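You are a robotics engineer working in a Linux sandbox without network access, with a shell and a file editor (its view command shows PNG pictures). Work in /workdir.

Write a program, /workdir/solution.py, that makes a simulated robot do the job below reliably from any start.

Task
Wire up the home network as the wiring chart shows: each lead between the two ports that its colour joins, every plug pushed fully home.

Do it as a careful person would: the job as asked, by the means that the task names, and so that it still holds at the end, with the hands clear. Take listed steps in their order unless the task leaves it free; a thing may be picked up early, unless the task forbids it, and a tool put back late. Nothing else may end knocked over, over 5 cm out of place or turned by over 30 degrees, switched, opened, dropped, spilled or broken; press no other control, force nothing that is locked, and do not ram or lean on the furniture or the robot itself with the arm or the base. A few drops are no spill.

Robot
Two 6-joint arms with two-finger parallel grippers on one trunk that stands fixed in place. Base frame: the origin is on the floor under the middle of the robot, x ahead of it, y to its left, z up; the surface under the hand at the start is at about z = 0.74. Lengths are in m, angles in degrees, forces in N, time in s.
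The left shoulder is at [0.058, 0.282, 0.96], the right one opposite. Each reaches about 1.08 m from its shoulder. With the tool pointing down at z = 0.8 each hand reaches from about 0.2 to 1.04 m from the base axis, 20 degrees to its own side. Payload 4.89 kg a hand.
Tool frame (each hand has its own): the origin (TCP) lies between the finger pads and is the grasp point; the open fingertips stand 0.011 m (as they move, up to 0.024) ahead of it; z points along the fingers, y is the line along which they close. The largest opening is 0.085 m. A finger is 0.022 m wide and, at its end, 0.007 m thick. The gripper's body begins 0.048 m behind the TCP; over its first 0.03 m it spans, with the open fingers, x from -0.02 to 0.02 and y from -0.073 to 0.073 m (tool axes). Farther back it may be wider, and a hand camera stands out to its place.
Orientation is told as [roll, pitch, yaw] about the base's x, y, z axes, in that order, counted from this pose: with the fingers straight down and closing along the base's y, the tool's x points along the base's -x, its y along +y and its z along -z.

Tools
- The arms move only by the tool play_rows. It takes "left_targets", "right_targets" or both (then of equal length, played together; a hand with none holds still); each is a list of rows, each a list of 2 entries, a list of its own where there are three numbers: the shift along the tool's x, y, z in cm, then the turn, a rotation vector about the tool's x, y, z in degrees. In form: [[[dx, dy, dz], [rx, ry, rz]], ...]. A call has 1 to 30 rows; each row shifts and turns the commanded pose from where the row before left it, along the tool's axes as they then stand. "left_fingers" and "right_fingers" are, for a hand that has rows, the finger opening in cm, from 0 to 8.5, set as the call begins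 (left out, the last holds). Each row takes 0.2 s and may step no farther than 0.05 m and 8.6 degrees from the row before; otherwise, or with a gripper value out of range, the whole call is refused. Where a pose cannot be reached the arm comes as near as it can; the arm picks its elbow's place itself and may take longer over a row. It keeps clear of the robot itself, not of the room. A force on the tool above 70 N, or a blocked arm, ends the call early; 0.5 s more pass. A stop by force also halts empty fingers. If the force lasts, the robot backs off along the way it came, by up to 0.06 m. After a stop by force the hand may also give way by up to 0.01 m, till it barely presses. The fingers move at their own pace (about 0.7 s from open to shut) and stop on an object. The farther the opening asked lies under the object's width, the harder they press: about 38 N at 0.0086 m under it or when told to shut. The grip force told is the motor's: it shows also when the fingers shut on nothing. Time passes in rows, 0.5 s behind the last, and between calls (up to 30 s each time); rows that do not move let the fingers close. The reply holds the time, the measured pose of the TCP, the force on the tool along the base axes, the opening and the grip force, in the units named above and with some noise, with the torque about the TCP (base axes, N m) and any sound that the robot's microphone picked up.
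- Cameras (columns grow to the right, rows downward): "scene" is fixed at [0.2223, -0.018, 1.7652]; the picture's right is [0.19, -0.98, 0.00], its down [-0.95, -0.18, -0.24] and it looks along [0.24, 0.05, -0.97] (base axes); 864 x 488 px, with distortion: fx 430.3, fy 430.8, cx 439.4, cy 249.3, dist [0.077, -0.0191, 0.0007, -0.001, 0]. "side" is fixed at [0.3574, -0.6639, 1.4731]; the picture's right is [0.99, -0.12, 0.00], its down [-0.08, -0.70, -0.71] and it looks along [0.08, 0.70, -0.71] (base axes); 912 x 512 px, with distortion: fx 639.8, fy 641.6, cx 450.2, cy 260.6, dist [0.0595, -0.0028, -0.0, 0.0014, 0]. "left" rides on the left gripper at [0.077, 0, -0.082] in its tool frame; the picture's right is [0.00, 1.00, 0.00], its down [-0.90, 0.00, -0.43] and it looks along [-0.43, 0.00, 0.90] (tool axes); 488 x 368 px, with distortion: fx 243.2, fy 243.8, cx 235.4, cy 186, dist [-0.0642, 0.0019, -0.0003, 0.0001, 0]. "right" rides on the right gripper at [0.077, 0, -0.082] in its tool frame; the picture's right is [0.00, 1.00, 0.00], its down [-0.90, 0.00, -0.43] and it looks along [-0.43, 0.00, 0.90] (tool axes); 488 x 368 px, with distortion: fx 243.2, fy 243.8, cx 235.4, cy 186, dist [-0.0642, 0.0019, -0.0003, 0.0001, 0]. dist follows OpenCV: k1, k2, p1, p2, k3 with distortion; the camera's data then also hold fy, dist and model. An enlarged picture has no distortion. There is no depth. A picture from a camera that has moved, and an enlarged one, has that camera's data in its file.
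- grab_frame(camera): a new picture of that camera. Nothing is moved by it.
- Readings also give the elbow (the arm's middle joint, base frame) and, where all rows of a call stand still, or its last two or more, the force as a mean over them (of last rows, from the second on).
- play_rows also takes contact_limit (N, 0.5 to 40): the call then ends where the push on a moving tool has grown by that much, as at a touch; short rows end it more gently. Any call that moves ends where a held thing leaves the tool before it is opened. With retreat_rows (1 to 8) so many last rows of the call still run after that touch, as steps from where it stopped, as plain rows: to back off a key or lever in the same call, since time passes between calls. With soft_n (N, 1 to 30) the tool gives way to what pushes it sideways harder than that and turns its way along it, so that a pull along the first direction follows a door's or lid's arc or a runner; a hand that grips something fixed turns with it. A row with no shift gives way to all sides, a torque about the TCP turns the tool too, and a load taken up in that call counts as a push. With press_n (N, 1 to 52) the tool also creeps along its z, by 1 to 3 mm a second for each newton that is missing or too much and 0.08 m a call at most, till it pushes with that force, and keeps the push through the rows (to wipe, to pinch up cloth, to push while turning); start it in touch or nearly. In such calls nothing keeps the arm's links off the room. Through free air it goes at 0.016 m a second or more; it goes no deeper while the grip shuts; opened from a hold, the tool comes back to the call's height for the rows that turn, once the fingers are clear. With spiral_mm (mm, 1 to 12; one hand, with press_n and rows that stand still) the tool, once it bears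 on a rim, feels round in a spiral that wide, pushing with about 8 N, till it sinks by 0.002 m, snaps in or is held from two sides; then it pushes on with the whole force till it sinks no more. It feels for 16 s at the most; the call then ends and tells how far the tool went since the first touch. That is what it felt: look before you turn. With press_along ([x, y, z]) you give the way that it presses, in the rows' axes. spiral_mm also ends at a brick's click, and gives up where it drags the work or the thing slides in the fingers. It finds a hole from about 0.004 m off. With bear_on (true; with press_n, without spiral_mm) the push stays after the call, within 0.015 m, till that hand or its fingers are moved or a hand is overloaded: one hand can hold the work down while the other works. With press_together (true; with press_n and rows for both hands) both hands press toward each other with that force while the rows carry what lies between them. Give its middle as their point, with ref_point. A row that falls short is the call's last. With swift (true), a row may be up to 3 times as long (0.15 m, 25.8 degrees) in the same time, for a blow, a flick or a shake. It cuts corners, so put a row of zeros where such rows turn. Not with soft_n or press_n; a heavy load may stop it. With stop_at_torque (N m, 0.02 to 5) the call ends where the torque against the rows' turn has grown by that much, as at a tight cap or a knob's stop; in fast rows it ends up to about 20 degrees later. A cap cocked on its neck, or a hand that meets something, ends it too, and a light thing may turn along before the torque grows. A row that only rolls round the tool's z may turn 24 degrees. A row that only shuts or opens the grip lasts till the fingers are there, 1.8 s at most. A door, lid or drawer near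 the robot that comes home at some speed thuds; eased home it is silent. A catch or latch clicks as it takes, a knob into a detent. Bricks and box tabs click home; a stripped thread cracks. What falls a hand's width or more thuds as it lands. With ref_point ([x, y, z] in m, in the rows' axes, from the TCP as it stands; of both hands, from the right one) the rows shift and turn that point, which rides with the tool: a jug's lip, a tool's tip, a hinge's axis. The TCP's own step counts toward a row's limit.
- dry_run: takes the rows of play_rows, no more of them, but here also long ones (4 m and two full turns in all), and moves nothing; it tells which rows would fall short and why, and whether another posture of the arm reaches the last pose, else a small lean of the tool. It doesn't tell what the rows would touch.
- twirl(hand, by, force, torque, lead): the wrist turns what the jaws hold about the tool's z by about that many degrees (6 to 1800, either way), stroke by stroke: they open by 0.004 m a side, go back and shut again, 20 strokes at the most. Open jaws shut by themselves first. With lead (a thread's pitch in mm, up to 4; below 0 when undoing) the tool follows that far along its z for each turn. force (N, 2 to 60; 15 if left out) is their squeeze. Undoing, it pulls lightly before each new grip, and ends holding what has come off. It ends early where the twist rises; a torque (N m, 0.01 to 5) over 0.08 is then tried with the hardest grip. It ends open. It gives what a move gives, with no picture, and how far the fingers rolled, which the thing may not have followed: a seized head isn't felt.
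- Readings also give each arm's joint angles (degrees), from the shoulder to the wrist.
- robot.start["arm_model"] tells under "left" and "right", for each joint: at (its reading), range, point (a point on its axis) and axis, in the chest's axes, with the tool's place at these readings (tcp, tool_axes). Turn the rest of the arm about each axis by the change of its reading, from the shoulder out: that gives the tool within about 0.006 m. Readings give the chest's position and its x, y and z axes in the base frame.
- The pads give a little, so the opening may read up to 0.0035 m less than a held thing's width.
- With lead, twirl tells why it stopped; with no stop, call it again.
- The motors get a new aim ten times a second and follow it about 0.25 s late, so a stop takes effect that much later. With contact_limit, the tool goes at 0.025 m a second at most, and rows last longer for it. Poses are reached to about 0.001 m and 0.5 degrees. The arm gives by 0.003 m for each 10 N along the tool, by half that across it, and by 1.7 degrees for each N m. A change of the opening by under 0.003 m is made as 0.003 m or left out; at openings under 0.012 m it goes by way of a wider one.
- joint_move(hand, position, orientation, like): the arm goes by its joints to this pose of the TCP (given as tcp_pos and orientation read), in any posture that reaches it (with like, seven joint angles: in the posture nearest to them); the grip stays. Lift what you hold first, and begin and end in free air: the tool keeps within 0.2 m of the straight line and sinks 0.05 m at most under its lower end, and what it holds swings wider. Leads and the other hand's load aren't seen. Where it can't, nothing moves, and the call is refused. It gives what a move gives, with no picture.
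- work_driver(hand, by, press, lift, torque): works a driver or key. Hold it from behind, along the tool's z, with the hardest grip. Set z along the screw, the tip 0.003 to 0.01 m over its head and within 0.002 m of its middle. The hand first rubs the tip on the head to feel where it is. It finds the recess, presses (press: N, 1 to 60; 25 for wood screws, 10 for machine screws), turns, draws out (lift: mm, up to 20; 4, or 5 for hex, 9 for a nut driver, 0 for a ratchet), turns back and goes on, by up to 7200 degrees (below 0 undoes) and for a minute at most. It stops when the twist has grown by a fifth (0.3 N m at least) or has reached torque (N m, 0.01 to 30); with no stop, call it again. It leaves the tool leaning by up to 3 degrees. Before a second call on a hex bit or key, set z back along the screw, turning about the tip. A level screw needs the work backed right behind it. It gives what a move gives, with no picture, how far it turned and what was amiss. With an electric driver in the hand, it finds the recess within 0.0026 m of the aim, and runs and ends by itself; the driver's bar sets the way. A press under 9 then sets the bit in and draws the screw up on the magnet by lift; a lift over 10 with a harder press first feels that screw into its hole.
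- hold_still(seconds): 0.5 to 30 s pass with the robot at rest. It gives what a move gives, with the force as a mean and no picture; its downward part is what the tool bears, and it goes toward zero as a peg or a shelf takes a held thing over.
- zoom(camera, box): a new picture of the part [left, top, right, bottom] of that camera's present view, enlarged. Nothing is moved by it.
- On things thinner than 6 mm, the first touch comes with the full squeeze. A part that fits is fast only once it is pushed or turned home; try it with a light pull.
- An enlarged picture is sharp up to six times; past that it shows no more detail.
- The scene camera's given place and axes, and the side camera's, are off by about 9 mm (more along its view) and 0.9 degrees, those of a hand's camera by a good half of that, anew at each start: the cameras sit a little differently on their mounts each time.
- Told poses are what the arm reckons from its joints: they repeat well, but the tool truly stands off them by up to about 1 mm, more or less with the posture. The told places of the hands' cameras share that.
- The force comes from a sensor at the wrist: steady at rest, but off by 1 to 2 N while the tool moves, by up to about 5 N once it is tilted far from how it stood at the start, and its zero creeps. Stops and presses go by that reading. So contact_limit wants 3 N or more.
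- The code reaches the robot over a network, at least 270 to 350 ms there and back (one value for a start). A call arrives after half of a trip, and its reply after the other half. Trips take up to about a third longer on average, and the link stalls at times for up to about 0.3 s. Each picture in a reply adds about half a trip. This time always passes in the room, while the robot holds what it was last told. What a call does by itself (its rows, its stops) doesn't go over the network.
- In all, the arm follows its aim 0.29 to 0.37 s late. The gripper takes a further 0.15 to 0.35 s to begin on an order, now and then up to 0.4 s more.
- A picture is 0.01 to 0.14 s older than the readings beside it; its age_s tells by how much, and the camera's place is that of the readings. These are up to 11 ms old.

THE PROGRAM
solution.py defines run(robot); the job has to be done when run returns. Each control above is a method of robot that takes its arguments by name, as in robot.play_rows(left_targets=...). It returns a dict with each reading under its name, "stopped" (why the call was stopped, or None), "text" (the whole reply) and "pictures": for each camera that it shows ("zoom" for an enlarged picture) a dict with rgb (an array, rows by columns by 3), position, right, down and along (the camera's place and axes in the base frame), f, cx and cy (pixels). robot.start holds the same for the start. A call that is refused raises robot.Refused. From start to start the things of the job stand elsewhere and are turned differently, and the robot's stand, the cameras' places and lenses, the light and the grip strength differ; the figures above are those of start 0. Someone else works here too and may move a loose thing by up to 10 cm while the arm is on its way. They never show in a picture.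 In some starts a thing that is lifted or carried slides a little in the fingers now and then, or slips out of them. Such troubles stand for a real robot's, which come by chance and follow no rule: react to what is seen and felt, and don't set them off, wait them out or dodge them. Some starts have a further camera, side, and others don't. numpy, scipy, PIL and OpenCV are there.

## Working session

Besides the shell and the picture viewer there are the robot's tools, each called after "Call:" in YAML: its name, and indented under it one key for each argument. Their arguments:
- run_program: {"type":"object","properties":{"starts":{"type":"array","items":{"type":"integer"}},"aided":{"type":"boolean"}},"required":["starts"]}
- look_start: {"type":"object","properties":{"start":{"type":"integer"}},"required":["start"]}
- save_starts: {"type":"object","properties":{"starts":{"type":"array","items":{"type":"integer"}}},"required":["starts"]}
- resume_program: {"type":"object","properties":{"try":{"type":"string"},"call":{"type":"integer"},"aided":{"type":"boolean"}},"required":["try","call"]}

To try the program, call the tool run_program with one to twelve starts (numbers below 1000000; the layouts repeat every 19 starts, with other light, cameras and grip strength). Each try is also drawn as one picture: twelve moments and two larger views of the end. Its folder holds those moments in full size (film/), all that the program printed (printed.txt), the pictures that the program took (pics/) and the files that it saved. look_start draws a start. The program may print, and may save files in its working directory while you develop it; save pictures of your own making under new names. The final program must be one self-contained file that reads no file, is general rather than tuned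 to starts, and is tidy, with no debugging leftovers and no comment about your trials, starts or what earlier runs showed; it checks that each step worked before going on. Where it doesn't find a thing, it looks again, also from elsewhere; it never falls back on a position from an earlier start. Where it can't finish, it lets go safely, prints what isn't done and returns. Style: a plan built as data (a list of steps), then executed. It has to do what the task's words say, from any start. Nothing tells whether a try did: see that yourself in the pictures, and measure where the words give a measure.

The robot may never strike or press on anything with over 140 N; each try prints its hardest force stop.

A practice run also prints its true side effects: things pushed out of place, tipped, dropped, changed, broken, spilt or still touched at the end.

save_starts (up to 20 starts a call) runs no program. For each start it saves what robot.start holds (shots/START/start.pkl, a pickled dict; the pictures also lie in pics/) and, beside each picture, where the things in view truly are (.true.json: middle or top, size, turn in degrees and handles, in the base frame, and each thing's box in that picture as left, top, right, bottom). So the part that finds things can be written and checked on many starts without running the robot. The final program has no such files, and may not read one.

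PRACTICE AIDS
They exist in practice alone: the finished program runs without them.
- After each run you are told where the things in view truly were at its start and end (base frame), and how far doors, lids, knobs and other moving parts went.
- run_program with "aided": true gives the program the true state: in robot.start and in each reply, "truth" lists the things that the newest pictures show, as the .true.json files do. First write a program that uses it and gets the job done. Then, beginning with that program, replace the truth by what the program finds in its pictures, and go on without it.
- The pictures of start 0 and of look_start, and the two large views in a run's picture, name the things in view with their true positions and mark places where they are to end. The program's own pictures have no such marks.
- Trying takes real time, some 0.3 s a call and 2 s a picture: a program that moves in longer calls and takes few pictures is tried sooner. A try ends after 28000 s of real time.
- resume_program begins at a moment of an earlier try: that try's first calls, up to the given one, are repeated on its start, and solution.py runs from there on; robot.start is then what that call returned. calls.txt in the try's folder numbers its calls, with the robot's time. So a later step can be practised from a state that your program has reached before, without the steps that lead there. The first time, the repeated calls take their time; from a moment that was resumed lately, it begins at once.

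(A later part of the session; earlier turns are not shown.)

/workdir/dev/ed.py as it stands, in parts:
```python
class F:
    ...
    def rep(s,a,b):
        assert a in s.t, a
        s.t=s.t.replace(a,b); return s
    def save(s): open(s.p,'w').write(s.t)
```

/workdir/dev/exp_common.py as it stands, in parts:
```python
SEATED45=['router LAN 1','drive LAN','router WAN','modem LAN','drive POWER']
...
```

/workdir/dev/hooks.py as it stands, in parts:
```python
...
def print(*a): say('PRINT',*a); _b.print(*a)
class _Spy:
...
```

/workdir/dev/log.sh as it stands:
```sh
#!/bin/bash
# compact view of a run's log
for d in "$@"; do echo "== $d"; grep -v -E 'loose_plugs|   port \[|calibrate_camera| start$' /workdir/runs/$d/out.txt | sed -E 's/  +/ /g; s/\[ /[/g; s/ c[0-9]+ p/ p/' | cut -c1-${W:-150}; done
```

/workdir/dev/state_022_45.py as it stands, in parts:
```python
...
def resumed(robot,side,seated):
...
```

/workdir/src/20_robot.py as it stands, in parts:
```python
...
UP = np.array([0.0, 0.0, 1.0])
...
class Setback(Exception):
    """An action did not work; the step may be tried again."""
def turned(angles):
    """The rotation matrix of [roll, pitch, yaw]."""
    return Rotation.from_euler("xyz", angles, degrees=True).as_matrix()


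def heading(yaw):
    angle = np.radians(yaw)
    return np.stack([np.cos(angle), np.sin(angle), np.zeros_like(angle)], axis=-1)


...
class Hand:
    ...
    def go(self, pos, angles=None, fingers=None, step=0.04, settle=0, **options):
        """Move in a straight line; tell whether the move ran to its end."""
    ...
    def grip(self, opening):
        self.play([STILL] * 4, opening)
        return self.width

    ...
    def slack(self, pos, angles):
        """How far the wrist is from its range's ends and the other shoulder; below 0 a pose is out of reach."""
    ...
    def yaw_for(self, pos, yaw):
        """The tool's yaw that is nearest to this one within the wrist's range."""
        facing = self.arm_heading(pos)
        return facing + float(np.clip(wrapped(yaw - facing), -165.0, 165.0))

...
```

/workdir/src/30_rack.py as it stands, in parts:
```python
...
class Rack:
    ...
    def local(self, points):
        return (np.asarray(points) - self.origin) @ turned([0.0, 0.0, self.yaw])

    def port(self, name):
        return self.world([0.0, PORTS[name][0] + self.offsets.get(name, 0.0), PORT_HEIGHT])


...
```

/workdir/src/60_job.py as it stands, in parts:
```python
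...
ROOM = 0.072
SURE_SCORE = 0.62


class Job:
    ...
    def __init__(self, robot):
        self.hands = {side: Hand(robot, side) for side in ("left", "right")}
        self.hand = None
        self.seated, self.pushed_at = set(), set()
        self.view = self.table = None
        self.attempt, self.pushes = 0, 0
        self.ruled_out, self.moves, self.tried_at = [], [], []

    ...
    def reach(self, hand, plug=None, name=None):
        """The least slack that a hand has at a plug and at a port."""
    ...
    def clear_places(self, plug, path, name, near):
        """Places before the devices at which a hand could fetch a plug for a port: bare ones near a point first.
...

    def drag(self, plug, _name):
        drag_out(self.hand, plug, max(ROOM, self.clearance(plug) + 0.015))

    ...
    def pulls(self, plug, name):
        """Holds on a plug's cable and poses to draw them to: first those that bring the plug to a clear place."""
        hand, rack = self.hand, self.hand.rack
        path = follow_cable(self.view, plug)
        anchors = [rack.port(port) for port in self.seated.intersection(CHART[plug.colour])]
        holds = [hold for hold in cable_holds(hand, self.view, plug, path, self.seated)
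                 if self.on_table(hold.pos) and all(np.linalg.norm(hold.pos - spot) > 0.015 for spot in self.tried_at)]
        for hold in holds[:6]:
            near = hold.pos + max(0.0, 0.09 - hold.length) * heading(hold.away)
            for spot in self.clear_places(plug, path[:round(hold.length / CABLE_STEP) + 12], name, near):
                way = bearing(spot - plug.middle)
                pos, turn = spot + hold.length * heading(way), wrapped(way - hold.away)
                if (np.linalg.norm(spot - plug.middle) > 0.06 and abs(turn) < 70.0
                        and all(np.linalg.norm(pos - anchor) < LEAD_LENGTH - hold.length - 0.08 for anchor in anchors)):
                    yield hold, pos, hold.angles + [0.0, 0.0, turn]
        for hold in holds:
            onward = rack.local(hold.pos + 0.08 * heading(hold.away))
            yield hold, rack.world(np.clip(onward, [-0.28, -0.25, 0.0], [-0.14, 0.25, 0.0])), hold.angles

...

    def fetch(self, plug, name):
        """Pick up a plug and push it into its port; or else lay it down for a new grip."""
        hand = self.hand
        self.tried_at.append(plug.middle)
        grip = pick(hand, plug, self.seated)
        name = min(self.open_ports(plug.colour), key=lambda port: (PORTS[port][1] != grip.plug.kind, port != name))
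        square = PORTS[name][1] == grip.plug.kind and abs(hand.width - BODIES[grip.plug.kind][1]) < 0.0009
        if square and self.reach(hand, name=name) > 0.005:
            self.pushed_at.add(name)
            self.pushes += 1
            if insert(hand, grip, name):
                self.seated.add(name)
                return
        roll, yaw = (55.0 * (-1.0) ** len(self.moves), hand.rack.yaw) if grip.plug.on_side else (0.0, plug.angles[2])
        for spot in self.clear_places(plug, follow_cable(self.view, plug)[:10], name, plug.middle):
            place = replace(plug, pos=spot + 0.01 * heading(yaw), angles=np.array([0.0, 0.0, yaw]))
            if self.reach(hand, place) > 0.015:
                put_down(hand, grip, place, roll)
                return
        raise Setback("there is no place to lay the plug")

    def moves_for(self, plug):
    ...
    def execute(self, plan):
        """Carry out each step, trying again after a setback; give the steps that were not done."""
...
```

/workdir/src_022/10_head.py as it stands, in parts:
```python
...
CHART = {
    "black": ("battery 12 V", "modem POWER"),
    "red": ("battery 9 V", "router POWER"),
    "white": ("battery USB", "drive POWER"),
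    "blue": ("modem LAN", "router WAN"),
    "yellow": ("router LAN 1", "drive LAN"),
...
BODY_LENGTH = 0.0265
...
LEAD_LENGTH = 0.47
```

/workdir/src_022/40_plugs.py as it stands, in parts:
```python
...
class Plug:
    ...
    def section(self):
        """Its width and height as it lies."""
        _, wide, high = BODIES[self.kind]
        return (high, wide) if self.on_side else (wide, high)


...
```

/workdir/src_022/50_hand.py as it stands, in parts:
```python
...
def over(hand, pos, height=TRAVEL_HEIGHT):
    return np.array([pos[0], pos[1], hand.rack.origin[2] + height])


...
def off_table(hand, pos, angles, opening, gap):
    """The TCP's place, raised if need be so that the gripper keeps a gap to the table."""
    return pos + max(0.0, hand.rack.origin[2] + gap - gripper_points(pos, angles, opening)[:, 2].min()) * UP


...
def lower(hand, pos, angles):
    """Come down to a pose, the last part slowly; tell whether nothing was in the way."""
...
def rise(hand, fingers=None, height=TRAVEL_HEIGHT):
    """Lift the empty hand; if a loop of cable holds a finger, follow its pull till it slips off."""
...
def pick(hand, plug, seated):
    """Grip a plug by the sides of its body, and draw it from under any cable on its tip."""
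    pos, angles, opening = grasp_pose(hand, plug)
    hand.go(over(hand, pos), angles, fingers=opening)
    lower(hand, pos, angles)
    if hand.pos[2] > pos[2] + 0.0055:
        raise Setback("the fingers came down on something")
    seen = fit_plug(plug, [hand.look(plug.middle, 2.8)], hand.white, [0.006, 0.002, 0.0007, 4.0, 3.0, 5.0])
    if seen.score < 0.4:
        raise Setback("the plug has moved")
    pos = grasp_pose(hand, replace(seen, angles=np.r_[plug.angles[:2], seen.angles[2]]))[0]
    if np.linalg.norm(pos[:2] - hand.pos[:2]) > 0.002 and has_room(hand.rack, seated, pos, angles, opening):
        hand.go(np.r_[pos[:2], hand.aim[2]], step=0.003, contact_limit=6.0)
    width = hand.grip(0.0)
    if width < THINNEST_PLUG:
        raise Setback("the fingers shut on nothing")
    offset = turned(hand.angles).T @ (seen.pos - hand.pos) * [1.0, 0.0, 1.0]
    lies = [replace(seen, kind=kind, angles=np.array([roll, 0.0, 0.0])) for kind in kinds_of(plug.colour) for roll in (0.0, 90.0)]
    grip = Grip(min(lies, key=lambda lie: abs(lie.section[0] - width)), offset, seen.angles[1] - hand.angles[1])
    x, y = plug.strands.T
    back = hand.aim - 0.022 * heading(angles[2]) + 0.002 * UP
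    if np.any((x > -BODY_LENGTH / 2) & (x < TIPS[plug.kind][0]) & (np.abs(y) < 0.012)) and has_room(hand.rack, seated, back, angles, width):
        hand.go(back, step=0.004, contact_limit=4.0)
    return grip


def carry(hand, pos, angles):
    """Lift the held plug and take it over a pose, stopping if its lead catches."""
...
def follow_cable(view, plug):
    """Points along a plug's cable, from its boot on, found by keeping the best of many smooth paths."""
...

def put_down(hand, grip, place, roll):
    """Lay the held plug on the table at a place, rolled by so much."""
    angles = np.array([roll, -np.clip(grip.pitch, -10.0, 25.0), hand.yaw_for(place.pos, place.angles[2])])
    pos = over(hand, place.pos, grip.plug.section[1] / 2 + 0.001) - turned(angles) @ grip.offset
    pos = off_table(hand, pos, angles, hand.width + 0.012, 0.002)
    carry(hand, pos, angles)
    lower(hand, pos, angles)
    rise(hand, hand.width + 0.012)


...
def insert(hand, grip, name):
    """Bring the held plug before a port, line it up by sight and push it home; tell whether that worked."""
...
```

```bash
cd /workdir; cat src/40_plugs.py; cat dev/exp_common.py dev/exp1.py dev/state_022_45.py dev/hooks.py
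```

```text
# ---------------------------------------------------------------- plugs in pictures

STENCIL_REACH = 0.044


@dataclass
class Plug:
    """A plug: pos is the middle of its body's front end, and its x axis points to its tip."""
    colour: str
    kind: str
    pos: np.ndarray
    angles: np.ndarray
    score: float = 0.0
    strands: np.ndarray = None

    def world(self, points):
        return self.pos + np.asarray(points) @ turned(self.angles).T

    @property
    def middle(self):
        return self.world([-BODY_LENGTH / 2, 0.0, 0.0])

    @property
    def on_side(self):
        return abs(self.angles[0]) > 45.0

    @property
    def section(self):
        """Its width and height as it lies."""
        _, wide, high = BODIES[self.kind]
        return (high, wide) if self.on_side else (wide, high)


def kinds_of(colour):
    return sorted({PORTS[name][1] for name in CHART[colour]})


def ramp(values, low, high):
    return np.clip((values - low) / (high - low), 0.0, 1.0).astype(np.float32)


def tints(rgb, white):
    """Log brightness and how red, yellow and blue each pixel is, against a neutral colour."""
    red, green, blue = np.moveaxis(np.log((rgb + 3.0 * white) / white), -1, 0)
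    warm, sunny = red - green, green - blue
    return (red + green + blue) / 3, {"red": warm - 0.6 * np.abs(sunny),
                                      "yellow": sunny - 2.0 * np.abs(warm - 0.18),
                                      "blue": -1.5 * sunny - 0.5 * np.abs(warm + 0.28)}


def likeness(rgb, white, cell):
    """For each lead's colour, how like it each pixel of a view from above is, from 0 to 1."""
    light, hues = tints(cv2.GaussianBlur(rgb, (0, 0), 0.6), white)
    size = np.maximum(np.round(np.array(light.shape[::-1]) * cell / 0.002).astype(int), 2)
    coarse = np.clip(cv2.resize(light, tuple(size), interpolation=cv2.INTER_AREA) * 45.0, 0, 255).astype(np.uint8)
    lift = light - cv2.resize(cv2.medianBlur(coarse, 39), light.shape[::-1]) / 45.0
    maps = {"red": ramp(hues["red"], 0.2, 0.5), "yellow": ramp(hues["yellow"], 0.3, 0.7), "blue": ramp(hues["blue"], 0.2, 0.45)}
    _, steady_hues = tints(cv2.GaussianBlur(rgb, (0, 0), 0.9) + 9.0 * white, white)
    plain = 1.0 - ramp(np.maximum.reduce(list(steady_hues.values())), 0.13, 0.3)
    return {**maps, "black": plain * ramp(-lift, 0.2, 0.45), "white": plain * ramp(lift, 0.08, 0.28)}


def table_top(rgb, seen, skipped, white, cell):
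    """Where a view from above shows the table: all but wide patches that are coloured, dark, rough or unseen."""
    red, green, blue = np.moveaxis(np.log((cv2.GaussianBlur(rgb, (0, 0), 0.001 / cell) + 3.0 * white) / white), -1, 0)
    ripple = cv2.GaussianBlur(np.abs(green - cv2.GaussianBlur(green, (0, 0), 0.002 / cell)), (0, 0), 0.003 / cell)
    other = ((np.hypot(red - green, green - blue) > 0.12) | (green < np.median(green) - 0.6)
             | (ripple > max(0.012, 1.8 * np.percentile(ripple[seen], 30))))
    small, large = (np.ones((2 * round(size / cell / 2) + 1,) * 2, np.uint8) for size in (0.008, 0.075))
    other = cv2.morphologyEx(((other & ~skipped) | ~seen).astype(np.uint8), cv2.MORPH_CLOSE, small)
    return seen & (cv2.morphologyEx(other, cv2.MORPH_OPEN, large) == 0)


def stencil(kind, wide, yaw, cell):
    """Weights that add up to 1 over a lone plug of that width, with its middle at the centre."""
    half = round(STENCIL_REACH / cell)
    x, y = (half - np.indices((2 * half + 1,) * 2)) * cell
    cosine, sine, _ = heading(yaw)
    along, aside = x * cosine + y * sine, np.abs(y * cosine - x * sine)
    end = BODY_LENGTH / 2

    def band(back, front, inner, outer):
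        edges = np.minimum.reduce([along - back, front - along, aside - inner, outer - aside])
        weights = ramp(edges, -cell / 2, cell / 2)
        return weights / weights.sum()

    return (0.45 * band(-end + 0.001, end - 0.001, -1.0, wide / 2 - 0.001)
            + 0.25 * band(-end + 0.002, end - 0.002, wide / 2 - 0.003, wide / 2 - 0.0007)
            + 0.17 * band(-end - BOOT_LENGTH, -end, -1.0, 0.0025)
            + 0.13 * band(-end - 0.022, -end - BOOT_LENGTH, -1.0, 0.0016)
            - 0.3 * band(-end, end, wide / 2 + 0.0015, wide / 2 + 0.0045)
            - 0.2 * band(-end - 0.010, -end - 0.002, 0.0048, wide / 2 + 0.002)
            - 0.12 * band(end + 0.002, end + 0.009, -1.0, wide / 2 + 0.001)
            - 0.6 * band(end + 0.014, end + 0.024, -1.0, 0.016))


def match_plugs(colour, like, grid, yaw, allowed):
    """The plugs of a colour in a view from above whose top points along yaw, the best first."""
    cell = float(np.linalg.norm(grid[0, 0] - grid[0, 1]))
    poses = [(kind, turn) for kind in kinds_of(colour) for turn in range(0, 360, 10)]
    scores, which = np.zeros(like.shape, np.float32), np.zeros(like.shape, int)
    for index, (kind, turn) in enumerate(poses):
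        fits = cv2.filter2D(like, -1, stencil(kind, BODIES[kind][1], turn, cell), borderType=cv2.BORDER_CONSTANT)
        which[fits > scores] = index
        scores = np.maximum(scores, fits)
    scores[~allowed] = 0.0
    plugs = []
    while len(plugs) < 5 and scores.max() > 0.4:
        _, score, _, (column, row) = cv2.minMaxLoc(scores)
        kind, turn = poses[which[row, column]]
        front = grid[row, column] + BODY_LENGTH / 2 * heading(yaw + turn)
        plugs.append(Plug(colour, kind, front, np.array([0.0, 0.0, wrapped(yaw + turn)]), score))
        cv2.circle(scores, (column, row), round(0.013 / cell), 0.0, -1)
    return plugs


def solids(kind):
    """Points on the surface of a plug's body, boot and tip, which are each convex."""
    corners = np.array([[x, y, z] for x in (-1, 1) for y in (-1, 1) for z in (-1, 1)], float)
    octant = np.array([[i, j, 6 - i - j] for i in range(7) for j in range(7 - i)], float)
    octant /= np.linalg.norm(octant, axis=1, keepdims=True)
    half = np.array(BODIES[kind]) / 2
    body = (corners[:, None] * (half - ROUNDING + ROUNDING * octant)).reshape(-1, 3) - [half[0], 0, 0]
    around = np.linspace(0.0, 2 * math.pi, 24, endpoint=False)
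    ring = np.c_[np.zeros(24), np.cos(around), np.sin(around)]
    boot = np.r_[BOOT_RADII[0] * ring - [2 * half[0], 0, 0], BOOT_RADII[1] * ring - [2 * half[0] + BOOT_LENGTH, 0, 0]]
    length, wide, high = TIPS[kind]
    rim = ring * wide / 2 if kind == "barrel" else corners[4:] * [0, wide / 2, high / 2]
    return body, boot, np.r_[rim, rim + [length, 0, 0]]


def outline(plug, shot):
    """Points of the plug's coloured outline in a picture (in its own frame), with their outward normals."""
    parts = solids(plug.kind)
    pixels = [shot.project(plug.world(part)).astype(np.float32) for part in parts]
    orders = [cv2.convexHull(flat, returnPoints=False)[:, 0] for flat in pixels]
    eye = (shot.origin - plug.pos) @ turned(plug.angles)
    points, normals = [], []
    for part, hidden_by in ((0, (1, 2) if eye[0] > 0.0 else (1,)), (1, (0,))):
        loop = np.r_[orders[part], orders[part][0]]
        flat = pixels[part][loop]
        run = np.r_[0.0, np.cumsum(np.linalg.norm(np.diff(flat, axis=0), axis=1))]
        spots = np.arange(0.0, run[-1], 0.0008 * shot.focal / np.linalg.norm(eye))
        side = np.searchsorted(run, spots, side="right") - 1
        share = ((spots - run[side]) / (run[side + 1] - run[side]))[:, None]
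        local = parts[part][loop[side]] * (1 - share) + parts[part][loop[side + 1]] * share
        along = (flat[side + 1] - flat[side]) / (run[side + 1] - run[side])[:, None]
        where = shot.project(plug.world(local))
        keep = shot.holds(where, 6.0)
        for other in hidden_by:
            hull = pixels[other][orders[other]]
            keep &= np.array([cv2.pointPolygonTest(hull, (float(u), float(v)), True) < -2.0 for u, v in where])
        if part == 1:
            keep &= local[:, 0] > -BODY_LENGTH - BOOT_LENGTH + 1e-5
        points.append(local[keep])
        normals.append(np.c_[along[:, 1], -along[:, 0]][keep])
    return np.concatenate(points), np.concatenate(normals)


def contrast(shot, colour, white):
    """A picture in which a plug of that colour is higher than what lies round it."""
    light, hues = tints(cv2.GaussianBlur(shot.rgb, (0, 0), 0.8), white)
    if colour in hues:
        return np.clip(hues[colour], 0.05, 0.8).astype(np.float32)
    return (light if colour == "white" else -light).astype(np.float32)


def edges(plug, shot, image, reach):
    """Where the picture has the edge for each point of the outline, and how strong it is."""
    points, normals = outline(plug, shot)
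    pixel = np.linalg.norm(plug.middle - shot.origin) / shot.focal
    start = shot.project(plug.world(points))
    span = max(3, round(reach / pixel))
    offsets = np.arange(-span - 2, span + 3)
    lines = (start[:, None] + offsets[:, None] * normals[:, None]).astype(np.float32)
    if not len(lines):
        return points, normals, start, np.zeros(0), pixel
    profile = cv2.remap(image, lines, None, cv2.INTER_LINEAR, borderMode=cv2.BORDER_REPLICATE)
    drop = profile[:, :-4] + profile[:, 1:-3] - profile[:, 3:-1] - profile[:, 4:]
    drop = cv2.blur(drop, (1, 3))
    best = np.clip(np.argmax(drop * (1.0 - 0.5 * (offsets[2:-2] / span) ** 2), axis=1), 1, 2 * span - 1)
    a, b, c = (drop[np.arange(len(best)), best + step] for step in (-1, 0, 1))
    found = best - span + np.clip(0.5 * (a - c) / np.minimum(a - 2 * b + c, -1e-6), -0.5, 0.5)
    return points, normals, start + found[:, None] * normals, ramp(b, 0.05, 0.3), pixel


def posed(plug, moves):
    """The front end and angles of a plug shifted (ahead, aside, up) and turned about its middle."""
    angles = plug.angles + moves[..., 3:]
    middle = plug.middle + moves[..., :3] @ turned([0.0, 0.0, plug.angles[2]]).T
    return middle + BODY_LENGTH / 2 * turned(angles)[..., 0], angles


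def edge_maps(image, normals):
    """For eight directions, how sharply the picture falls along each; and the nearest one for each normal."""
    slopes = np.stack([cv2.Sobel(image, cv2.CV_32F, 1, 0), cv2.Sobel(image, cv2.CV_32F, 0, 1)], axis=-1) / 8.0
    size = np.linalg.norm(slopes, axis=-1) + 1e-6
    falls = [-slopes @ heading(45.0 * k)[:2] for k in range(8)]
    which = np.round(np.arctan2(normals[:, 1], normals[:, 0]) / (math.pi / 4)).astype(int) % 8
    return [ramp(fall, 0.015, 0.07) * ramp(fall / size, 0.6, 0.85) for fall in falls], which


def search_poses(plug, shots, images, leeway):
    """Try thousands of poses round a plug's, closing in on that whose outline best lies on edges."""
    random = np.random.default_rng(0)
    outlines = [[part[::2] for part in outline(plug, shot)] for shot in shots]
    maps = [edge_maps(image, normals) for image, (_, normals) in zip(images, outlines)]
    trials = np.r_[np.zeros((1, 6)), random.uniform(-2.2, 2.2, (20000, 6))]
    for blur, kept in ((0.0012, 400), (0.0009, 200), (0.0006, 100), (0.0004, 30), (0.0002, 1)):
        pos, angles = posed(plug, trials * leeway)
        frames, merits = turned(angles).transpose(0, 2, 1), []
        for shot, (points, _), (falls, which) in zip(shots, outlines, maps):
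            spread = blur * shot.focal / np.linalg.norm(plug.middle - shot.origin)
            disc = cv2.getStructuringElement(cv2.MORPH_ELLIPSE, (2 * int(0.8 * spread) + 1,) * 2)
            pixels = shot.project(pos[:, None] + points @ frames).astype(np.float32)
            for k in np.unique(which):
                near = cv2.GaussianBlur(cv2.dilate(falls[k], disc), (0, 0), 0.6 * spread)
                merits.append(cv2.remap(near, pixels[:, which == k], None, cv2.INTER_LINEAR))
        merit = np.concatenate(merits, axis=1).mean(axis=1) - 0.003 * (trials ** 2).sum(axis=1)
        best = trials[np.argsort(-merit)[:kept]]
        scatter = np.minimum(0.8 * blur * np.array([1.0, 1.0, 1.0, 5000.0, 4000.0, 3000.0]) / leeway, 0.7)
        trials = np.r_[best, np.repeat(best, 6000 // kept, axis=0) + scatter * random.normal(size=(6000, 6))]
    return best[0]


def fit_plug(plug, shots, white, leeway):
    """Move a plug's outline onto its edges in the pictures.

    leeway tells how far it may be off ahead, aside and up, and in roll, pitch and yaw.
    The score of the result is the part of the outline that lies on an edge.
    """
    if min(len(outline(plug, shot)[0]) for shot in shots) < 20:
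        return replace(plug, score=0.0)
    images, leeway = [contrast(shot, plug.colour, white) for shot in shots], np.asarray(leeway, float)

    def moved(values):
        pos, angles = posed(plug, values * leeway)
        return replace(plug, pos=pos, angles=angles)

    def misses(values, found):
        trial = moved(values)
        return np.concatenate([((shot.project(trial.world(points)) - targets) * normals).sum(axis=1) * pixel
                               for shot, (points, normals, targets, _, pixel) in zip(shots, found)])

    values = search_poses(plug, shots, images, leeway)
    for reach in (0.0015, 0.001, 0.0007, 0.0005):
        found = [edges(moved(values), shot, image, reach) for shot, image in zip(shots, images)]
        strength = np.concatenate([item[3] for item in found])
        if len(strength) < 20:
            return replace(plug, score=0.0)
        for _ in range(4):
            miss = misses(values, found)
            slopes = np.array([misses(values + 1e-3 * unit, found) - miss for unit in np.eye(6)]).T / 1e-3
            weights = strength / (1.0 + (miss / (0.3 * reach)) ** 2) ** 2 / (0.0004 + 0.5 * reach) ** 2
            values -= np.linalg.solve(slopes.T @ (slopes * weights[:, None]) + np.eye(6), slopes.T @ (weights * miss) + values)
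    return replace(moved(values), score=float(np.mean(strength * (np.abs(misses(values, found)) < 0.0003))))

SEATED45=['router LAN 1','drive LAN','router WAN','modem LAN','drive POWER']
def see(job,plug=None):
    if plug is None: plug=job.choose_plug('white','battery USB')
    try: p=examine(job.hand,plug)
    except Setback:
        p=examine(job.hand,job.choose_plug('white','battery USB'))
    print('SEE',_fmt(p)); return p
def topple(hand,plug,side,far=0.03,press=4.0):
    pos,angles,_=grasp_pose(hand,plug); angles=angles*UP
    pos=plug.middle+(plug.section[1]/2+FINGER_REACH)*UP
    left=heading(plug.angles[2]+90.0)*side
    pos=pos-0.003*left
    hand.go(over(hand,pos),angles,fingers=0.0,settle=1); hand.reckon()
    if hand.go(pos+0.008*UP,step=0.005,contact_limit=4.0):
        hand.go(over(hand,pos,0.006+FINGER_REACH),step=0.001,contact_limit=3.0)
    z0=hand.pos[2]-0.74-FINGER_REACH
    hand.shift(far*left,step=0.001,press_n=press); hand.rest()
    print('topple',side,'z',round(z0*1000,1),'->',round((hand.pos[2]-0.74-FINGER_REACH)*1000,1),hand.force)
    hand.look(hand.pos-0.03*UP,2.8)
    rise(hand)
def roll_here(job,plug,roll,ahead=0.0):
    hand=job.hand
    grip=pick(hand,plug,job.seated)
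    angles=np.array([roll,0.0,hand.aim_angles[2]])
    front=grip.plug_in(hand).pos+ahead*heading(plug.angles[2])
    pos=over(hand,front,0.009)-turned(angles)@grip.offset
    pos=off_table(hand,pos,angles,hand.width+0.012,0.002)
    print('slack',round(hand.slack(pos,angles),3),'plug height',round(1000*((pos+turned(angles)@grip.offset)[2]-0.74),1))
    hand.shift(0.008*UP,step=0.004)
    ok=hand.go(pos+0.008*UP,angles,step=0.004,contact_limit=6.0)
    ok2=lower(hand,pos,angles)
    print('rolled',ok,ok2,hand.angles.round(1),hand.width)
    hand.look(front,2.0)
    hand.grip(hand.width+0.012)
    hand.look(front,2.0)
    rise(hand)

def run(robot):
    job=resumed(_Spy(robot),'left',SEATED45)
    p=see(job)
    for roll in (55.0,-55.0):
        if not p.on_side: break
        job.hand_for(p)
        try: roll_here(job,p,roll)
        except Setback as e: print(e); job.let_go()
        p=see(job)

STATE={'right': {'mount': [-0.007438538636670794, -0.0002481126231933383, 0.0022571331477345496, -0.0012863783231905198, 0.006191923663090472, -0.0035336932902422283], 'origin': [0.6063121143185455, 0.008680018881973445, 0.7396634416998583], 'yaw': 0.0034124354418870032, 'offsets': {'modem POWER': -1.3062164388229067e-22, 'modem LAN': -0.00038393709564983966, 'battery 12 V': -0.0001859698793738944, 'battery 9 V': -0.00013600179336427793, 'battery USB': 7.648483999767055e-05, 'router POWER': -0.0001054111670328157, 'router WAN': 0.00022764215845072413, 'router LAN 1': 0.00010812226086734345, 'router LAN 2': 0.00016390498761026712, 'drive POWER': -1.839025514491862e-05, 'drive LAN': 0.0002506344685285381}, 'white': [1.0771512985229492, 1.0148367881774902, 0.9080118536949158], 'lens': {'f': 243.2, 'cx': 235.4, 'cy': 186.0, 'dist': [-0.0642, 0.0019, -0.0003, 0.0001, 0]}, 'point': [[0.06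, -0.42, 0.0]]}, 'left': {'mount': [-0.0026274505851711094, 0.005040753154655433, -0.00682993469430413, -0.0011046044275214678, 0.003484652597189587, 0.0024822889412455676], 'origin': [0.6085273287324694, 0.009618181323088879, 0.7395243054366127], 'yaw': -0.00816574571355934, 'offsets': {'modem POWER': -0.0004400499428296085, 'modem LAN': -0.00042153841150405826, 'battery 12 V': -0.00021408501791810123, 'battery 9 V': -9.848949849682719e-05, 'battery USB': 0.00011123062714942449, 'router POWER': -0.0002561618093973855, 'router WAN': 0.00017358566721197035, 'router LAN 1': 7.59277849694374e-05, 'router LAN 2': 0.00017323640565634487, 'drive POWER': 0.0003424968752574924, 'drive LAN': 0.0005570134604765366}, 'white': [1.0934579372406006, 1.0093457698822021, 0.8971962332725525], 'lens': {'f': 243.2, 'cx': 235.4, 'cy': 186.0, 'dist': [-0.0642, 0.0019, -0.0003, 0.0001, 0]}, 'point': [[0.06, 0.42, 0.0]]}}
def resumed(robot,side,seated):
    class P:
        start={**robot.start,'arm_model':{s:{'point':STATE[s]['point']} for s in STATE},'chest position':[0,0,0.96],
               'pictures':{s:{**STATE[s]['lens'],'rgb':np.zeros((368,488,3))} for s in STATE}}
        def __getattr__(s,k): return getattr(robot,k)
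    job=Job(P())
    for s,h in job.hands.items():
        d=STATE[s]; h.mount=np.array(d['mount']); h.white=np.array(d['white']); h.rack=Rack(np.array(d['origin']),d['yaw'],d['offsets'])
    job.hand=max(job.hands.values(),key=lambda h:h.pos[0]); job.seated=set(seated); job.pushed_at=set(seated)
    return job

# ================= dev hooks
import pickle as _pk, time as _time, os as _os, builtins as _b, traceback as _tb
np.set_printoptions(precision=4,suppress=True,linewidth=200)
_OUT=None; _S=dict(n=0,t=0.0,truth=[],depth=0,calls=0,t0=_time.time())
def say(*a):
    global _OUT
    if _OUT is None: _OUT=open('out.txt','w'); _os.makedirs('shots',exist_ok=True)
    _b.print(f"[{_S['t']:5.0f} c{_S['calls']} p{_S['n']}]"+' '*_S['depth'],*a,file=_OUT,flush=True)
def print(*a): say('PRINT',*a); _b.print(*a)
class _Spy:
    def __init__(s,r): s._r=r; s.start=r.start
    def __getattr__(s,k):
        f=getattr(s._r,k)
        if k=='Refused': return f
        def g(**kw):
            if _S['t']>LIMIT: raise SystemError('dev time limit')
            rep=f(**kw); _S['calls']+=1
            if rep.get('t') is not None: _S['t']=rep['t']
            if k=='zoom': _S['truth']=[d for d in rep.get('truth',[]) if 'plug' in d['name']]
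            h=rep.get('heard'); _S['text']=' | '.join(l for l in rep.get('text','').split('\n') if ': ' not in l[:24])[:500]
            if h and str(h)!='snap': say('  heard',h)
            if rep.get('stopped') and 'as much as was asked' not in rep['stopped']: say('  STOP',rep['stopped'][:150])
            if 'out of reach' in rep.get('text',''): say('  REACH',[l for l in rep['text'].split('\n') if 'out of reach' in l][0][:200])
            return rep
        return g
def _fmt(v):
    if isinstance(v,Plug): return f"<{v.colour} {v.kind} {(v.middle*1000).round(1)} {v.angles.round(1)} s{v.score:.2f}>"
    if isinstance(v,Grip): return f"<grip {(v.offset*1000).round(2)} p{v.pitch:.1f} roll{v.plug.angles[0]:.0f}>"
    if isinstance(v,Hand): return v.side
    if isinstance(v,Hold): return f'<hold {(v.pos[:2]*1000).round()} away {v.away:.0f} len {v.length:.3f}>'
    if isinstance(v,np.ndarray): return str(v.round(3))
    if isinstance(v,(Job,Shot,set,Rack)): return ''
    if isinstance(v,(list,tuple)): return '('+' '.join(_fmt(x) for x in v)+')'
    if isinstance(v,float): return f"{v:.4f}"
    return str(v)
def _true(p):
    c=[d for d in _S['truth'] if d['name'].startswith(p.colour)]
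    if not c: return 'no truth'
    ahead={'lan':0.0115,'barrel':0.0133,'usb':0.0135}[p.kind]
    m=p.world([-ahead,0,0]); d=min(c,key=lambda d:np.linalg.norm(np.array(d['centre'])-m))
    return f"err {((m-np.array(d['centre']))*1000).round(1)} yaw {wrapped(p.angles[2]-d['yaw']-90):.1f} tilt {d['tilt']}"
def _wrap(owner,name,extra=None):
    f=owner[name] if isinstance(owner,dict) else getattr(owner,name)
    def g(*a,**k):
        _S['depth']+=1
        try: r=f(*a,**k)
        except Setback as e:
            _S['depth']-=1; say(name,*[_fmt(x) for x in a],'SETBACK',e); raise
        _S['depth']-=1
        say(name,*[_fmt(x) for x in a if not isinstance(x,(Plug,Grip))],'->',_fmt(r),extra(a,r) if extra else '')
        return r
    if isinstance(owner,dict): owner[name]=g
    else: setattr(owner,name,g)
_look=Hand.look
def _look2(self,target,zoom):
    s=_look(self,target,zoom); _S['n']+=1
    if _OUT is None: say('start')
    _pk.dump(dict(shot={**vars(s),'rgb':s.rgb.astype('u1')},truth=_S['truth'],pos=self.pos,angles=self.angles,width=self.width,white=self.white,side=self.side,
                  rack=vars(self.rack) if self.rack else None,target=target,by=_tb.extract_stack(limit=2)[0].name),open(f"shots/{_S['n']:03d}.pkl",'wb'))
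    return s
Hand.look=_look2
_fit=fit_plug
def fit_plug(plug,shots,*a,**k):
    r=_fit(plug,shots,*a,**k)
    _pk.dump((_S['n'],vars(plug),vars(r)),open('fits.pkl','ab'))
    _S['fit']=(plug,r)
    return r
_play=Hand.play
def _play2(self,rows,fingers=None,**o):
    r=_play(self,rows,fingers,**o)
    if _S.get('trace'): say('    .',(self.pos*1000).round(1),self.angles.round(1),self.force.round(1),self.width)
    elif self.stopped: say('    stop at',(self.pos*1000).round(1),self.force.round(1),'w',self.width)
    return r
Hand.play=_play2
_push=push_home
def push_home(hand,grip,port):
    rec=[((port-grip.plug_in(hand).pos)*1000,hand.force.copy())]; old=Hand.play
    def p(self,*a,**k):
        r=old(self,*a,**k); d=(port-grip.plug_in(self).pos)*1000; rec.append((d,self.force.copy())); return r
    Hand.play=p
    try: return _push(hand,grip,port)
    finally:
        Hand.play=old
        say('  push dy,dz',rec[0][0][1:].round(1),rec[-1][0][1:].round(1),'gap:force',' '.join(f"{d[0]:.1f}:{-f[0]:.0f}" for d,f in rec))
_moves_for=Job.moves_for
def _mf(self,plug):
    r=_moves_for(self,plug)
    if r[0]!=self.fetch: say('  moves',[m.__name__ for m in r])
    return r
Job.moves_for=_mf
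_reckon=Hand.reckon
def _rk(self):
    e=(self.pos-self.aim)*1000
    if np.abs(e).max()>2.5: say('  drift',e.round(1))
    _reckon(self)
Hand.reckon=_rk
_grip=Hand.grip
def _grip2(self,o):
    w=_grip(self,o)
    if _tb.extract_stack(limit=2)[0].name=='tug': say('  cable width',w,'z',round((self.pos[2]-self.rack.origin[2])*1000,1))
    return w
Hand.grip=_grip2
_G=globals()
_wrap(_G,'examine',lambda a,r:_true(r))
_wrap(_G,'pick',lambda a,r:f"w {a[0].width} z {(a[0].pos[2]-a[0].rack.origin[2])*1000:.1f} s{_S['fit'][1].score:.2f} "+_true(_S['fit'][1]))
_wrap(_G,'measure_grip',lambda a,r:f"s{_S['fit'][1].score:.2f} moved {((_S['fit'][1].pos-_S['fit'][0].pos)*1000).round(1)} {(_S['fit'][1].angles-_S['fit'][0].angles).round(1)} "+_true(_S['fit'][1]))
_wrap(_G,'feel_for_port',lambda a,r:f"{(a[0].pos*1000).round(1)} {a[0].force} "+_S['text'])
for _n in ('tug','slide','put_down','insert','press_again'): _wrap(_G,_n)
_wrap(_G,'plug_in_port',lambda a,r:'' if r is None else f'gap {-1000*a[0].rack.local(r.pos)[0]:.1f}')
_loc=locate_port
def locate_port(shot,rack,name,middle,*a,**k):
    r=_loc(shot,rack,name,middle,*a,**k)
    if _tb.extract_stack(limit=2)[0].name=='insert': say('  port',None if r is None else ((r-middle)*1000).round(1))
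    if _tb.extract_stack(limit=2)[0].name=='insert' and name in MISAIM and name not in _S:
        _S[name]=1; r=(middle if r is None else r)+0.001*np.array(MISAIM[name])
    return r
MISAIM={}; LIMIT=2600
_wrap(Job,'calibrate_camera',lambda a,r:f"{a[0].hand.rack.origin} {a[0].hand.rack.yaw:.2f} {a[0].hand.white}")
for _n in ('loose_plugs','wiring_plan','next_to_clear'): _wrap(Job,_n)
_run=run
def run(robot):
    try: _run(_Spy(robot))
    except SystemError: print('dev time limit')
    except BaseException:
        say(_tb.format_exc()); raise
    finally: say('END real',round(_time.time()-_S['t0']))
```

```bash
cd /workdir; cat dev/ed.py; cp -r src src_027
cat > /tmp/e1.py <<'EOF'
import sys; sys.path.insert(0,'dev')
from ed import F
f=F('src/50_hand.py')
f.rep('''def put_down(hand, grip, place, roll):
    """Lay the held plug on the table at a place, rolled by so much."""
    angles = np.array([roll, -np.clip(grip.pitch, -10.0, 25.0), hand.yaw_for(place.pos, place.angles[2])])
    pos = over(hand, place.pos, grip.plug.section[1] / 2 + 0.001) - turned(angles) @ grip.offset
    pos = off_table(hand, pos, angles, hand.width + 0.012, 0.002)
    carry(hand, pos, angles)
    lower(hand, pos, angles)
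    rise(hand, hand.width + 0.012)
''','''def laying_pose(hand, grip, place, roll):
    """The tool pose for laying the held plug on the table at a place, rolled by so much."""
    angles = np.array([roll, -np.clip(grip.pitch, -10.0, 25.0), hand.yaw_for(place.pos, place.angles[2])])
    pos = over(hand, place.pos, grip.plug.section[1] / 2 + 0.001) - turned(angles) @ grip.offset
    return off_table(hand, pos, angles, hand.width + 0.012, 0.002), angles


def put_down(hand, pos, angles):
    """Lay the held plug on the table with the tool in that pose; it is rolled only just above its place."""
    upright = angles * [0.0, 1.0, 1.0]
    carry(hand, pos, upright)
    if angles[0] and hand.go(over(hand, pos, 0.05), step=0.01, contact_limit=4.0):
        hand.go(pos + 0.02 * UP, angles, contact_limit=12.0)
    lower(hand, pos, hand.aim_angles)
    rise(hand, hand.width + 0.012)
    hand.go(hand.aim, upright)
''')
f.rep('''    if seen.score < 0.4:
        raise Setback("the plug has moved")
''','''    if seen.score < (0.2 if plug.on_side else 0.4):
        raise Setback("the plug has moved")
''')
f.save()
f=F('src/60_job.py')
f.rep('''        self.attempt, self.pushes = 0, 0
''','''        self.attempt, self.pushes, self.roll = 0, 0, ROLL
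''')
f.rep('''SURE_SCORE = 0.62
''','''SURE_SCORE = 0.62
ROLL = 55.0
''')
f.rep('''        roll, yaw = (55.0 * (-1.0) ** len(self.moves), hand.rack.yaw) if grip.plug.on_side else (0.0, plug.angles[2])
        for spot in self.clear_places(plug, follow_cable(self.view, plug)[:10], name, plug.middle):
            place = replace(plug, pos=spot + 0.01 * heading(yaw), angles=np.array([0.0, 0.0, yaw]))
            if self.reach(hand, place) > 0.015:
                put_down(hand, grip, place, roll)
                return
        raise Setback("there is no place to lay the plug")
''','''        if grip.plug.on_side:
            put_down(hand, *self.place_to_lay(plug, grip, name, self.roll))
            self.roll = -self.roll
            self.tried_at.pop()
        else:
            put_down(hand, *self.place_to_lay(plug, grip, name, 0.0))
''')
f.rep('''    def fetch(self, plug, name):
        """Pick up a plug and push it into its port; or else lay it down for a new grip."""
''','''    def place_to_lay(self, plug, grip, name, roll):
        """The tool pose that lays a held plug near where it lay, turned no more than keeps the wrist off the devices."""
        hand = self.hand
        for spot in self.clear_places(plug, follow_cable(self.view, plug)[:10], name, plug.middle):
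            if self.is_in_range(plug.colour, spot, BODY_LENGTH / 2):
                for yaw in plug.angles[2] + np.array([0.0, 25.0, -25.0, 50.0, -50.0, 75.0, -75.0]):
                    place = replace(plug, pos=spot + 0.01 * heading(yaw), angles=np.array([0.0, 0.0, yaw]))
                    pos, angles = laying_pose(hand, grip, place, roll)
                    wrist = hand.rack.local(pos + 0.24 * turned(angles)[:, 2])
                    if wrist[0] < -0.07 and min(self.reach(hand, place), hand.slack(pos, angles), hand.slack(over(hand, pos), angles)) > 0.015:
                        return pos, angles
        raise Setback("there is no place to lay the plug")

    def fetch(self, plug, name):
        """Pick up a plug and push it into its port; or else lay it down for a new grip.

        One that lay on its side is rolled, each time the other way, since a twist in its cable may turn it back.
        """
''')
f.rep('''    def drag(self, plug, _name):
''','''    def is_in_range(self, colour, point, length):
        """Whether a lead with a seated end has slack when it is held at a point, that far from its loose end."""
        anchors = [self.hand.rack.port(name) for name in self.seated.intersection(CHART[colour])]
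        return all(np.linalg.norm(point - anchor) < LEAD_LENGTH - length - 0.08 for anchor in anchors)

    def drag(self, plug, _name):
''')
f.rep('''        anchors = [rack.port(port) for port in self.seated.intersection(CHART[plug.colour])]
''','')
f.rep('''                if (np.linalg.norm(spot - plug.middle) > 0.06 and abs(turn) < 70.0
                        and all(np.linalg.norm(pos - anchor) < LEAD_LENGTH - hold.length - 0.08 for anchor in anchors)):
''','''                if np.linalg.norm(spot - plug.middle) > 0.06 and abs(turn) < 70.0 and self.is_in_range(plug.colour, pos, hold.length):
''')
f.save()
EOF
python /tmp/e1.py
cat > dev/exp2.py <<'EOF'

def run(robot):
    job=resumed(_Spy(robot),'left',SEATED45)
    try:
        job.execute([("connect","white","battery USB")])
    except SystemError: print('limit')
    print('seated',sorted(job.seated))
LIMIT=2400
EOF
grep -n "battery USB\|drive POWER" runs/022_start45/printed.txt | head -30; ls runs | tail -8; dev/build.sh dev/hooks.py dev/state_022_45.py dev/exp_common.py dev/exp2.py
```

```text
class F:
    def __init__(s,p): s.p='/workdir/'+p; s.t=open(s.p).read()
    def cut(s,a,b,new):
        i=s.t.index(a); j=s.t.index(b,i) if b else len(s.t); s.t=s.t[:i]+new+s.t[j:]; return s
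    def rep(s,a,b):
        assert a in s.t, a
        s.t=s.t.replace(a,b); return s
    def save(s): open(s.p,'w').write(s.t)
1:connect white, battery USB: the lead is caught
2:connect white, battery USB: no loose plug where one seemed to lie
3:connect white, battery USB: the plug has moved
4:connect white, battery USB: the fingertips did not meet the plug
5:connect white, battery USB: no loose plug where one seemed to lie
6:connect white, battery USB: the fingers shut on nothing
7:connect white, battery USB: the plug is not in yet
8:connect white, battery USB: the plug is not in yet
9:connect white, battery USB: no loose plug where one seemed to lie
10:connect white, battery USB: no loose plug where one seemed to lie
11:connect white, battery USB: the lead is caught
12:connect white, battery USB: the cable is not where it seemed to lie
13:connect white, battery USB: there is no way to draw the plug by its cable
14:connect white, battery USB: the plug is not in yet
15:connect white, battery USB: the plug is not in yet
16:connect white, battery USB: the plug is not in yet
17:connect white, battery USB: the cable is not where it seemed to lie
18:connect white, battery USB: there is no way to draw the plug by its cable
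19:connect white, battery USB: the plug has moved
20:connect white, battery USB: there is no way to draw the plug by its cable
21:connect white, battery USB: there is no way to draw the plug by its cable
22:connect white, battery USB: the plug has moved
23:connect white, battery USB: there is no way to draw the plug by its cable
24:connect white, battery USB: the plug is not in yet
25:Not done: the white lead is not home in battery USB.
024_start59
024_start60
024_start74
024_start89
025_start45
026_start45
027_start45
028_start45
built 1720
```

Call:
resume_program:
  try: "022_start45"
  call: 261

```text
start 45: the program ran to its end; ended at 807 s after 60 calls; force stops 0; side effects: none; picture: runs/029_start45/film.png
truly, at the start (base frame, m): black lead middle [0.417, 0.106, 0.743]; black plug middle [0.434, 0.245, 0.746], turned -10.0 degrees; black plug middle [0.473, 0.236, 0.746], turned -11.0 degrees; red lead middle [0.315, -0.107, 0.742]; red plug middle [0.326, -0.248, 0.746], turned -167.0 degrees; red plug middle [0.365, -0.239, 0.746], turned -167.0 degrees; white lead middle [0.442, 0.073, 0.744]; white plug middle [0.349, 0.186, 0.745], turned 23.0 degrees; white plug middle [0.399, 0.203, 0.746], turned 39.0 degrees; blue lead middle [0.513, -0.153, 0.742]; blue plug middle [0.41, -0.254, 0.746], turned 143.0 degrees; blue plug middle [0.443, -0.277, 0.746], turned 143.0 degrees; yellow lead middle [0.577, 0.053, 0.742]; yellow plug middle [0.542, 0.189, 0.746], turned 5.0 degrees; yellow plug middle [0.582, 0.198, 0.746], turned 5.0 degrees; wiring chart middle [0.841, 0.014, 0.948], turned -90.0 degrees
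truly, at the end (base frame, m): black lead middle [0.461, 0.089, 0.743]; black plug middle [0.433, 0.223, 0.746], turned 2.0 degrees; black plug middle [0.473, 0.234, 0.746], turned -3.0 degrees; red lead middle [0.315, -0.107, 0.742]; red plug middle [0.326, -0.248, 0.746], turned -167.0 degrees; red plug middle [0.365, -0.239, 0.746], turned -168.0 degrees; white lead middle [0.526, -0.062, 0.766]; white plug middle [0.594, 0.06, 0.785], turned 90.0 degrees; white plug middle [0.594, -0.22, 0.786], turned -90.0 degrees; blue lead middle [0.529, 0.095, 0.762]; blue plug middle [0.596, 0.233, 0.786], turned 90.0 degrees; blue plug middle [0.596, -0.058, 0.786], turned -90.0 degrees; yellow lead middle [0.519, -0.142, 0.77]; yellow plug middle [0.596, -0.102, 0.786], turned -90.0 degrees; yellow plug middle [0.596, -0.262, 0.786], turned -90.0 degrees; wiring chart middle [0.841, 0.014, 0.948], turned -90.0 degrees
seated ['battery USB', 'drive LAN', 'drive POWER', 'modem LAN', 'router LAN 1', 'router WAN']
```

```bash
cd /workdir; ls runs | tail -3; W=190 dev/log.sh 029_start45 | head -60; head -c 300 solution.py; wc -l solution.py
```

```text
027_start45
028_start45
029_start45
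== 029_start45
[664 p6] examine left -> <white usb [345.3 167.4 748. ] [90.5 0. 117.3] s0.97> no truth
[678 p7] pick left -> <grip [15.34 -0. -17.97] p-0.1 roll90> w 0.0099 z 26.6 s1.00 no truth
[709 p7] put_down left [0.362 0.053 0.77 ] [55. 0.13 129.556] -> None 
[750 p13] examine right -> <white usb [314. 43.8 744.7] [-0.7 -0. 152.2] s0.94> no truth
[764 p14] pick right -> <grip [14.99 -0. -18.65] p-1.6 roll0> w 0.0172 z 24.3 s1.00 no truth
[784 p15] measure_grip right -> (<grip [14.59 -0.43 -18.88] p-1.4 roll0> ) s0.57 moved [-0.4 -0.4 -0.2] [-0. 0.2 0.3] no truth
[784 p15] port None
[799 p15] push dy,dz [-0.2 -0.7] [-0.8 0.5] gap:force 10.7:-0 7.0:4 5.0:8 3.3:14 0.3:18 -0.4:27 -0.3:1
[805 p15] insert right battery USB -> True 
[807 p16] plug_in_port right white battery USB -> <white usb [593. 59.2 785.7] [0. -0.2 0.2] s0.97> gap 0.1
[807 p16] PRINT seated ['battery USB', 'drive LAN', 'drive POWER', 'modem LAN', 'router LAN 1', 'router WAN']
"""Wire up the home network: five leads, ten plugs, as the wiring chart shows.

The hands find the row of devices, calibrate their cameras on its ports, and then work
through a plan of one step per port: find the plug, pick it up, push it home, check it.
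Lengths are in m, angles in degrees and force1720 solution.py
```

Call:
resume_program:
  try: "022_start45"
  call: 428

```text
start 45: the program ran to its end; ended at 1540 s after 159 calls; force stops 0; side effects: none; picture: runs/030_start45/film.png
truly, at the start (base frame, m): black lead middle [0.417, 0.106, 0.743]; black plug middle [0.434, 0.245, 0.746], turned -10.0 degrees; black plug middle [0.473, 0.236, 0.746], turned -11.0 degrees; red lead middle [0.315, -0.107, 0.742]; red plug middle [0.326, -0.248, 0.746], turned -167.0 degrees; red plug middle [0.365, -0.239, 0.746], turned -167.0 degrees; white lead middle [0.442, 0.073, 0.744]; white plug middle [0.349, 0.186, 0.745], turned 23.0 degrees; white plug middle [0.399, 0.203, 0.746], turned 39.0 degrees; blue lead middle [0.513, -0.153, 0.742]; blue plug middle [0.41, -0.254, 0.746], turned 143.0 degrees; blue plug middle [0.443, -0.277, 0.746], turned 143.0 degrees; yellow lead middle [0.577, 0.053, 0.742]; yellow plug middle [0.542, 0.189, 0.746], turned 5.0 degrees; yellow plug middle [0.582, 0.198, 0.746], turned 5.0 degrees; wiring chart middle [0.841, 0.014, 0.948], turned -90.0 degrees
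truly, at the end (base frame, m): black lead middle [0.513, 0.113, 0.76]; black plug middle [0.387, 0.174, 0.746], turned 40.0 degrees; black plug middle [0.433, 0.223, 0.746], turned 26.0 degrees; red lead middle [0.303, -0.106, 0.742]; red plug middle [0.326, -0.248, 0.746], turned -167.0 degrees; red plug middle [0.36, -0.231, 0.746], turned -157.0 degrees; white lead middle [0.56, -0.044, 0.783]; white plug middle [0.594, 0.06, 0.786], turned 90.0 degrees; white plug middle [0.594, -0.22, 0.786], turned -91.0 degrees; blue lead middle [0.542, 0.1, 0.758]; blue plug middle [0.596, 0.233, 0.786], turned 90.0 degrees; blue plug middle [0.596, -0.058, 0.786], turned -90.0 degrees; yellow lead middle [0.52, -0.153, 0.771]; yellow plug middle [0.596, -0.102, 0.786], turned -89.0 degrees; yellow plug middle [0.596, -0.262, 0.786], turned -90.0 degrees; wiring chart middle [0.841, 0.014, 0.948], turned -90.0 degrees
connect white, battery USB: the plug has moved
connect white, battery USB: there is no way to draw the plug by its cable
connect white, battery USB: there is no way to draw the plug by its cable
seated ['battery USB', 'drive LAN', 'drive POWER', 'modem LAN', 'router LAN 1', 'router WAN']
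```

```bash
cd /workdir; W=190 dev/log.sh 030_start45 | head -70
```

```text
== 030_start45
[1131 p6] examine right -> <white usb [292.3 58.6 748.2] [94.2 0. 12.4] s0.96> no truth
[1145 p7] pick right -> <grip [13.11 0. -19.3 ] p-0.0 roll90> w 0.0099 z 27.8 s0.51 no truth
[1173 p7] put_down right [0.337 0.023 0.77 ] [55. 0.027 12.424] -> None 
[1193 p13] examine right -> <white usb [324.4 58.6 748.2] [89.5 -0. 0.3] s0.97> no truth
[1207 p14] pick right -> <grip [14.35 -0. -19.04] p-0.3 roll90> w 0.0099 z 27.6 s0.49 no truth
[1234 p14] put_down right [0.342 0.064 0.77 ] [-55. 0.328 0.289] -> None 
[1254 p20] examine right -> <white usb [330.2 55.6 748.2] [89.3 0. -6.6] s0.99> no truth
[1269 p21] cable width 0.0024 z 24.4
[1286 p21] tug right white <hold [313. 18.] away -14 len 0.083> [0.386 -0.172 0.782] [0. 0. -76.199] -> None 
[1307 p27] examine right -> <white usb [367.9 -123.9 751.7] [90.5 -12.3 46.9] s0.74> no truth
[1307 p27] moves ['tug', 'fetch']
[1332 p28] cable width 0.0015 z 24.0
[1345 p28] tug right white <hold [496. -153.] away -58 len 0.228> [0.466 -0.221 0.782] [0. 0. -58.086] -> None 
[1365 p34] examine right -> <white usb [356.1 -119. 744.7] [-4.8 0. 163.4] s0.71> no truth
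[1365 p34] moves ['tug', 'fetch']
[1384 p34] stop at [357.5 -120.3 769.1] [-0.5 -0.6 1.5] w 0.0268
[1385 p35] pick right <white usb [356.1 -119. 744.7] [-4.8 0. 163.4] s0.71> SETBACK the plug has moved
[1385 p35] PRINT connect white, battery USB: the plug has moved
[1415 p41] examine right -> <white usb [353.2 -118.7 744.7] [9.1 0. -21. ] s0.66> no truth
[1415 p41] moves ['tug', 'fetch']
[1415 p41] PRINT connect white, battery USB: there is no way to draw the plug by its cable
[1443 p47] examine right -> <white usb [354.5 -118.7 744.7] [-12. -0. -21.2] s0.40> no truth
[1443 p47] moves ['tug', 'fetch']
[1443 p47] PRINT connect white, battery USB: there is no way to draw the plug by its cable
[1469 p53] examine right -> <white usb [354.1 -118.8 744.7] [-1. -0. -20.9] s0.57> no truth
[1469 p53] moves ['tug', 'fetch']
[1487 p53] stop at [351.8 -118.2 768. ] [-0.5 -0.5 1.7] w 0.0273
[1494 p54] pick right -> <grip [15.06 -0. -24.52] p0.1 roll0> w 0.0172 z 30.5 s0.46 no truth
[1515 p55] measure_grip right -> (<grip [14.37 -1.25 -24.68] p0.3 roll0> ) s0.55 moved [-0.7 -1.2 -0.2] [0. 0.2 0.1] no truth
[1532 p55] push dy,dz [0.4 -0.5] [0.2 0. ] gap:force 9.5:2 6.4:5 5.7:12 3.1:15 0.5:19 0.4:28 0.4:6
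[1538 p55] insert right battery USB -> True 
[1539 p56] plug_in_port right white battery USB -> <white usb [593.4 59.7 785.7] [-0. -0.1 -0.1] s0.84> gap -0.3
[1539 p56] PRINT seated ['battery USB', 'drive LAN', 'drive POWER', 'modem LAN', 'router LAN 1', 'router WAN']
```

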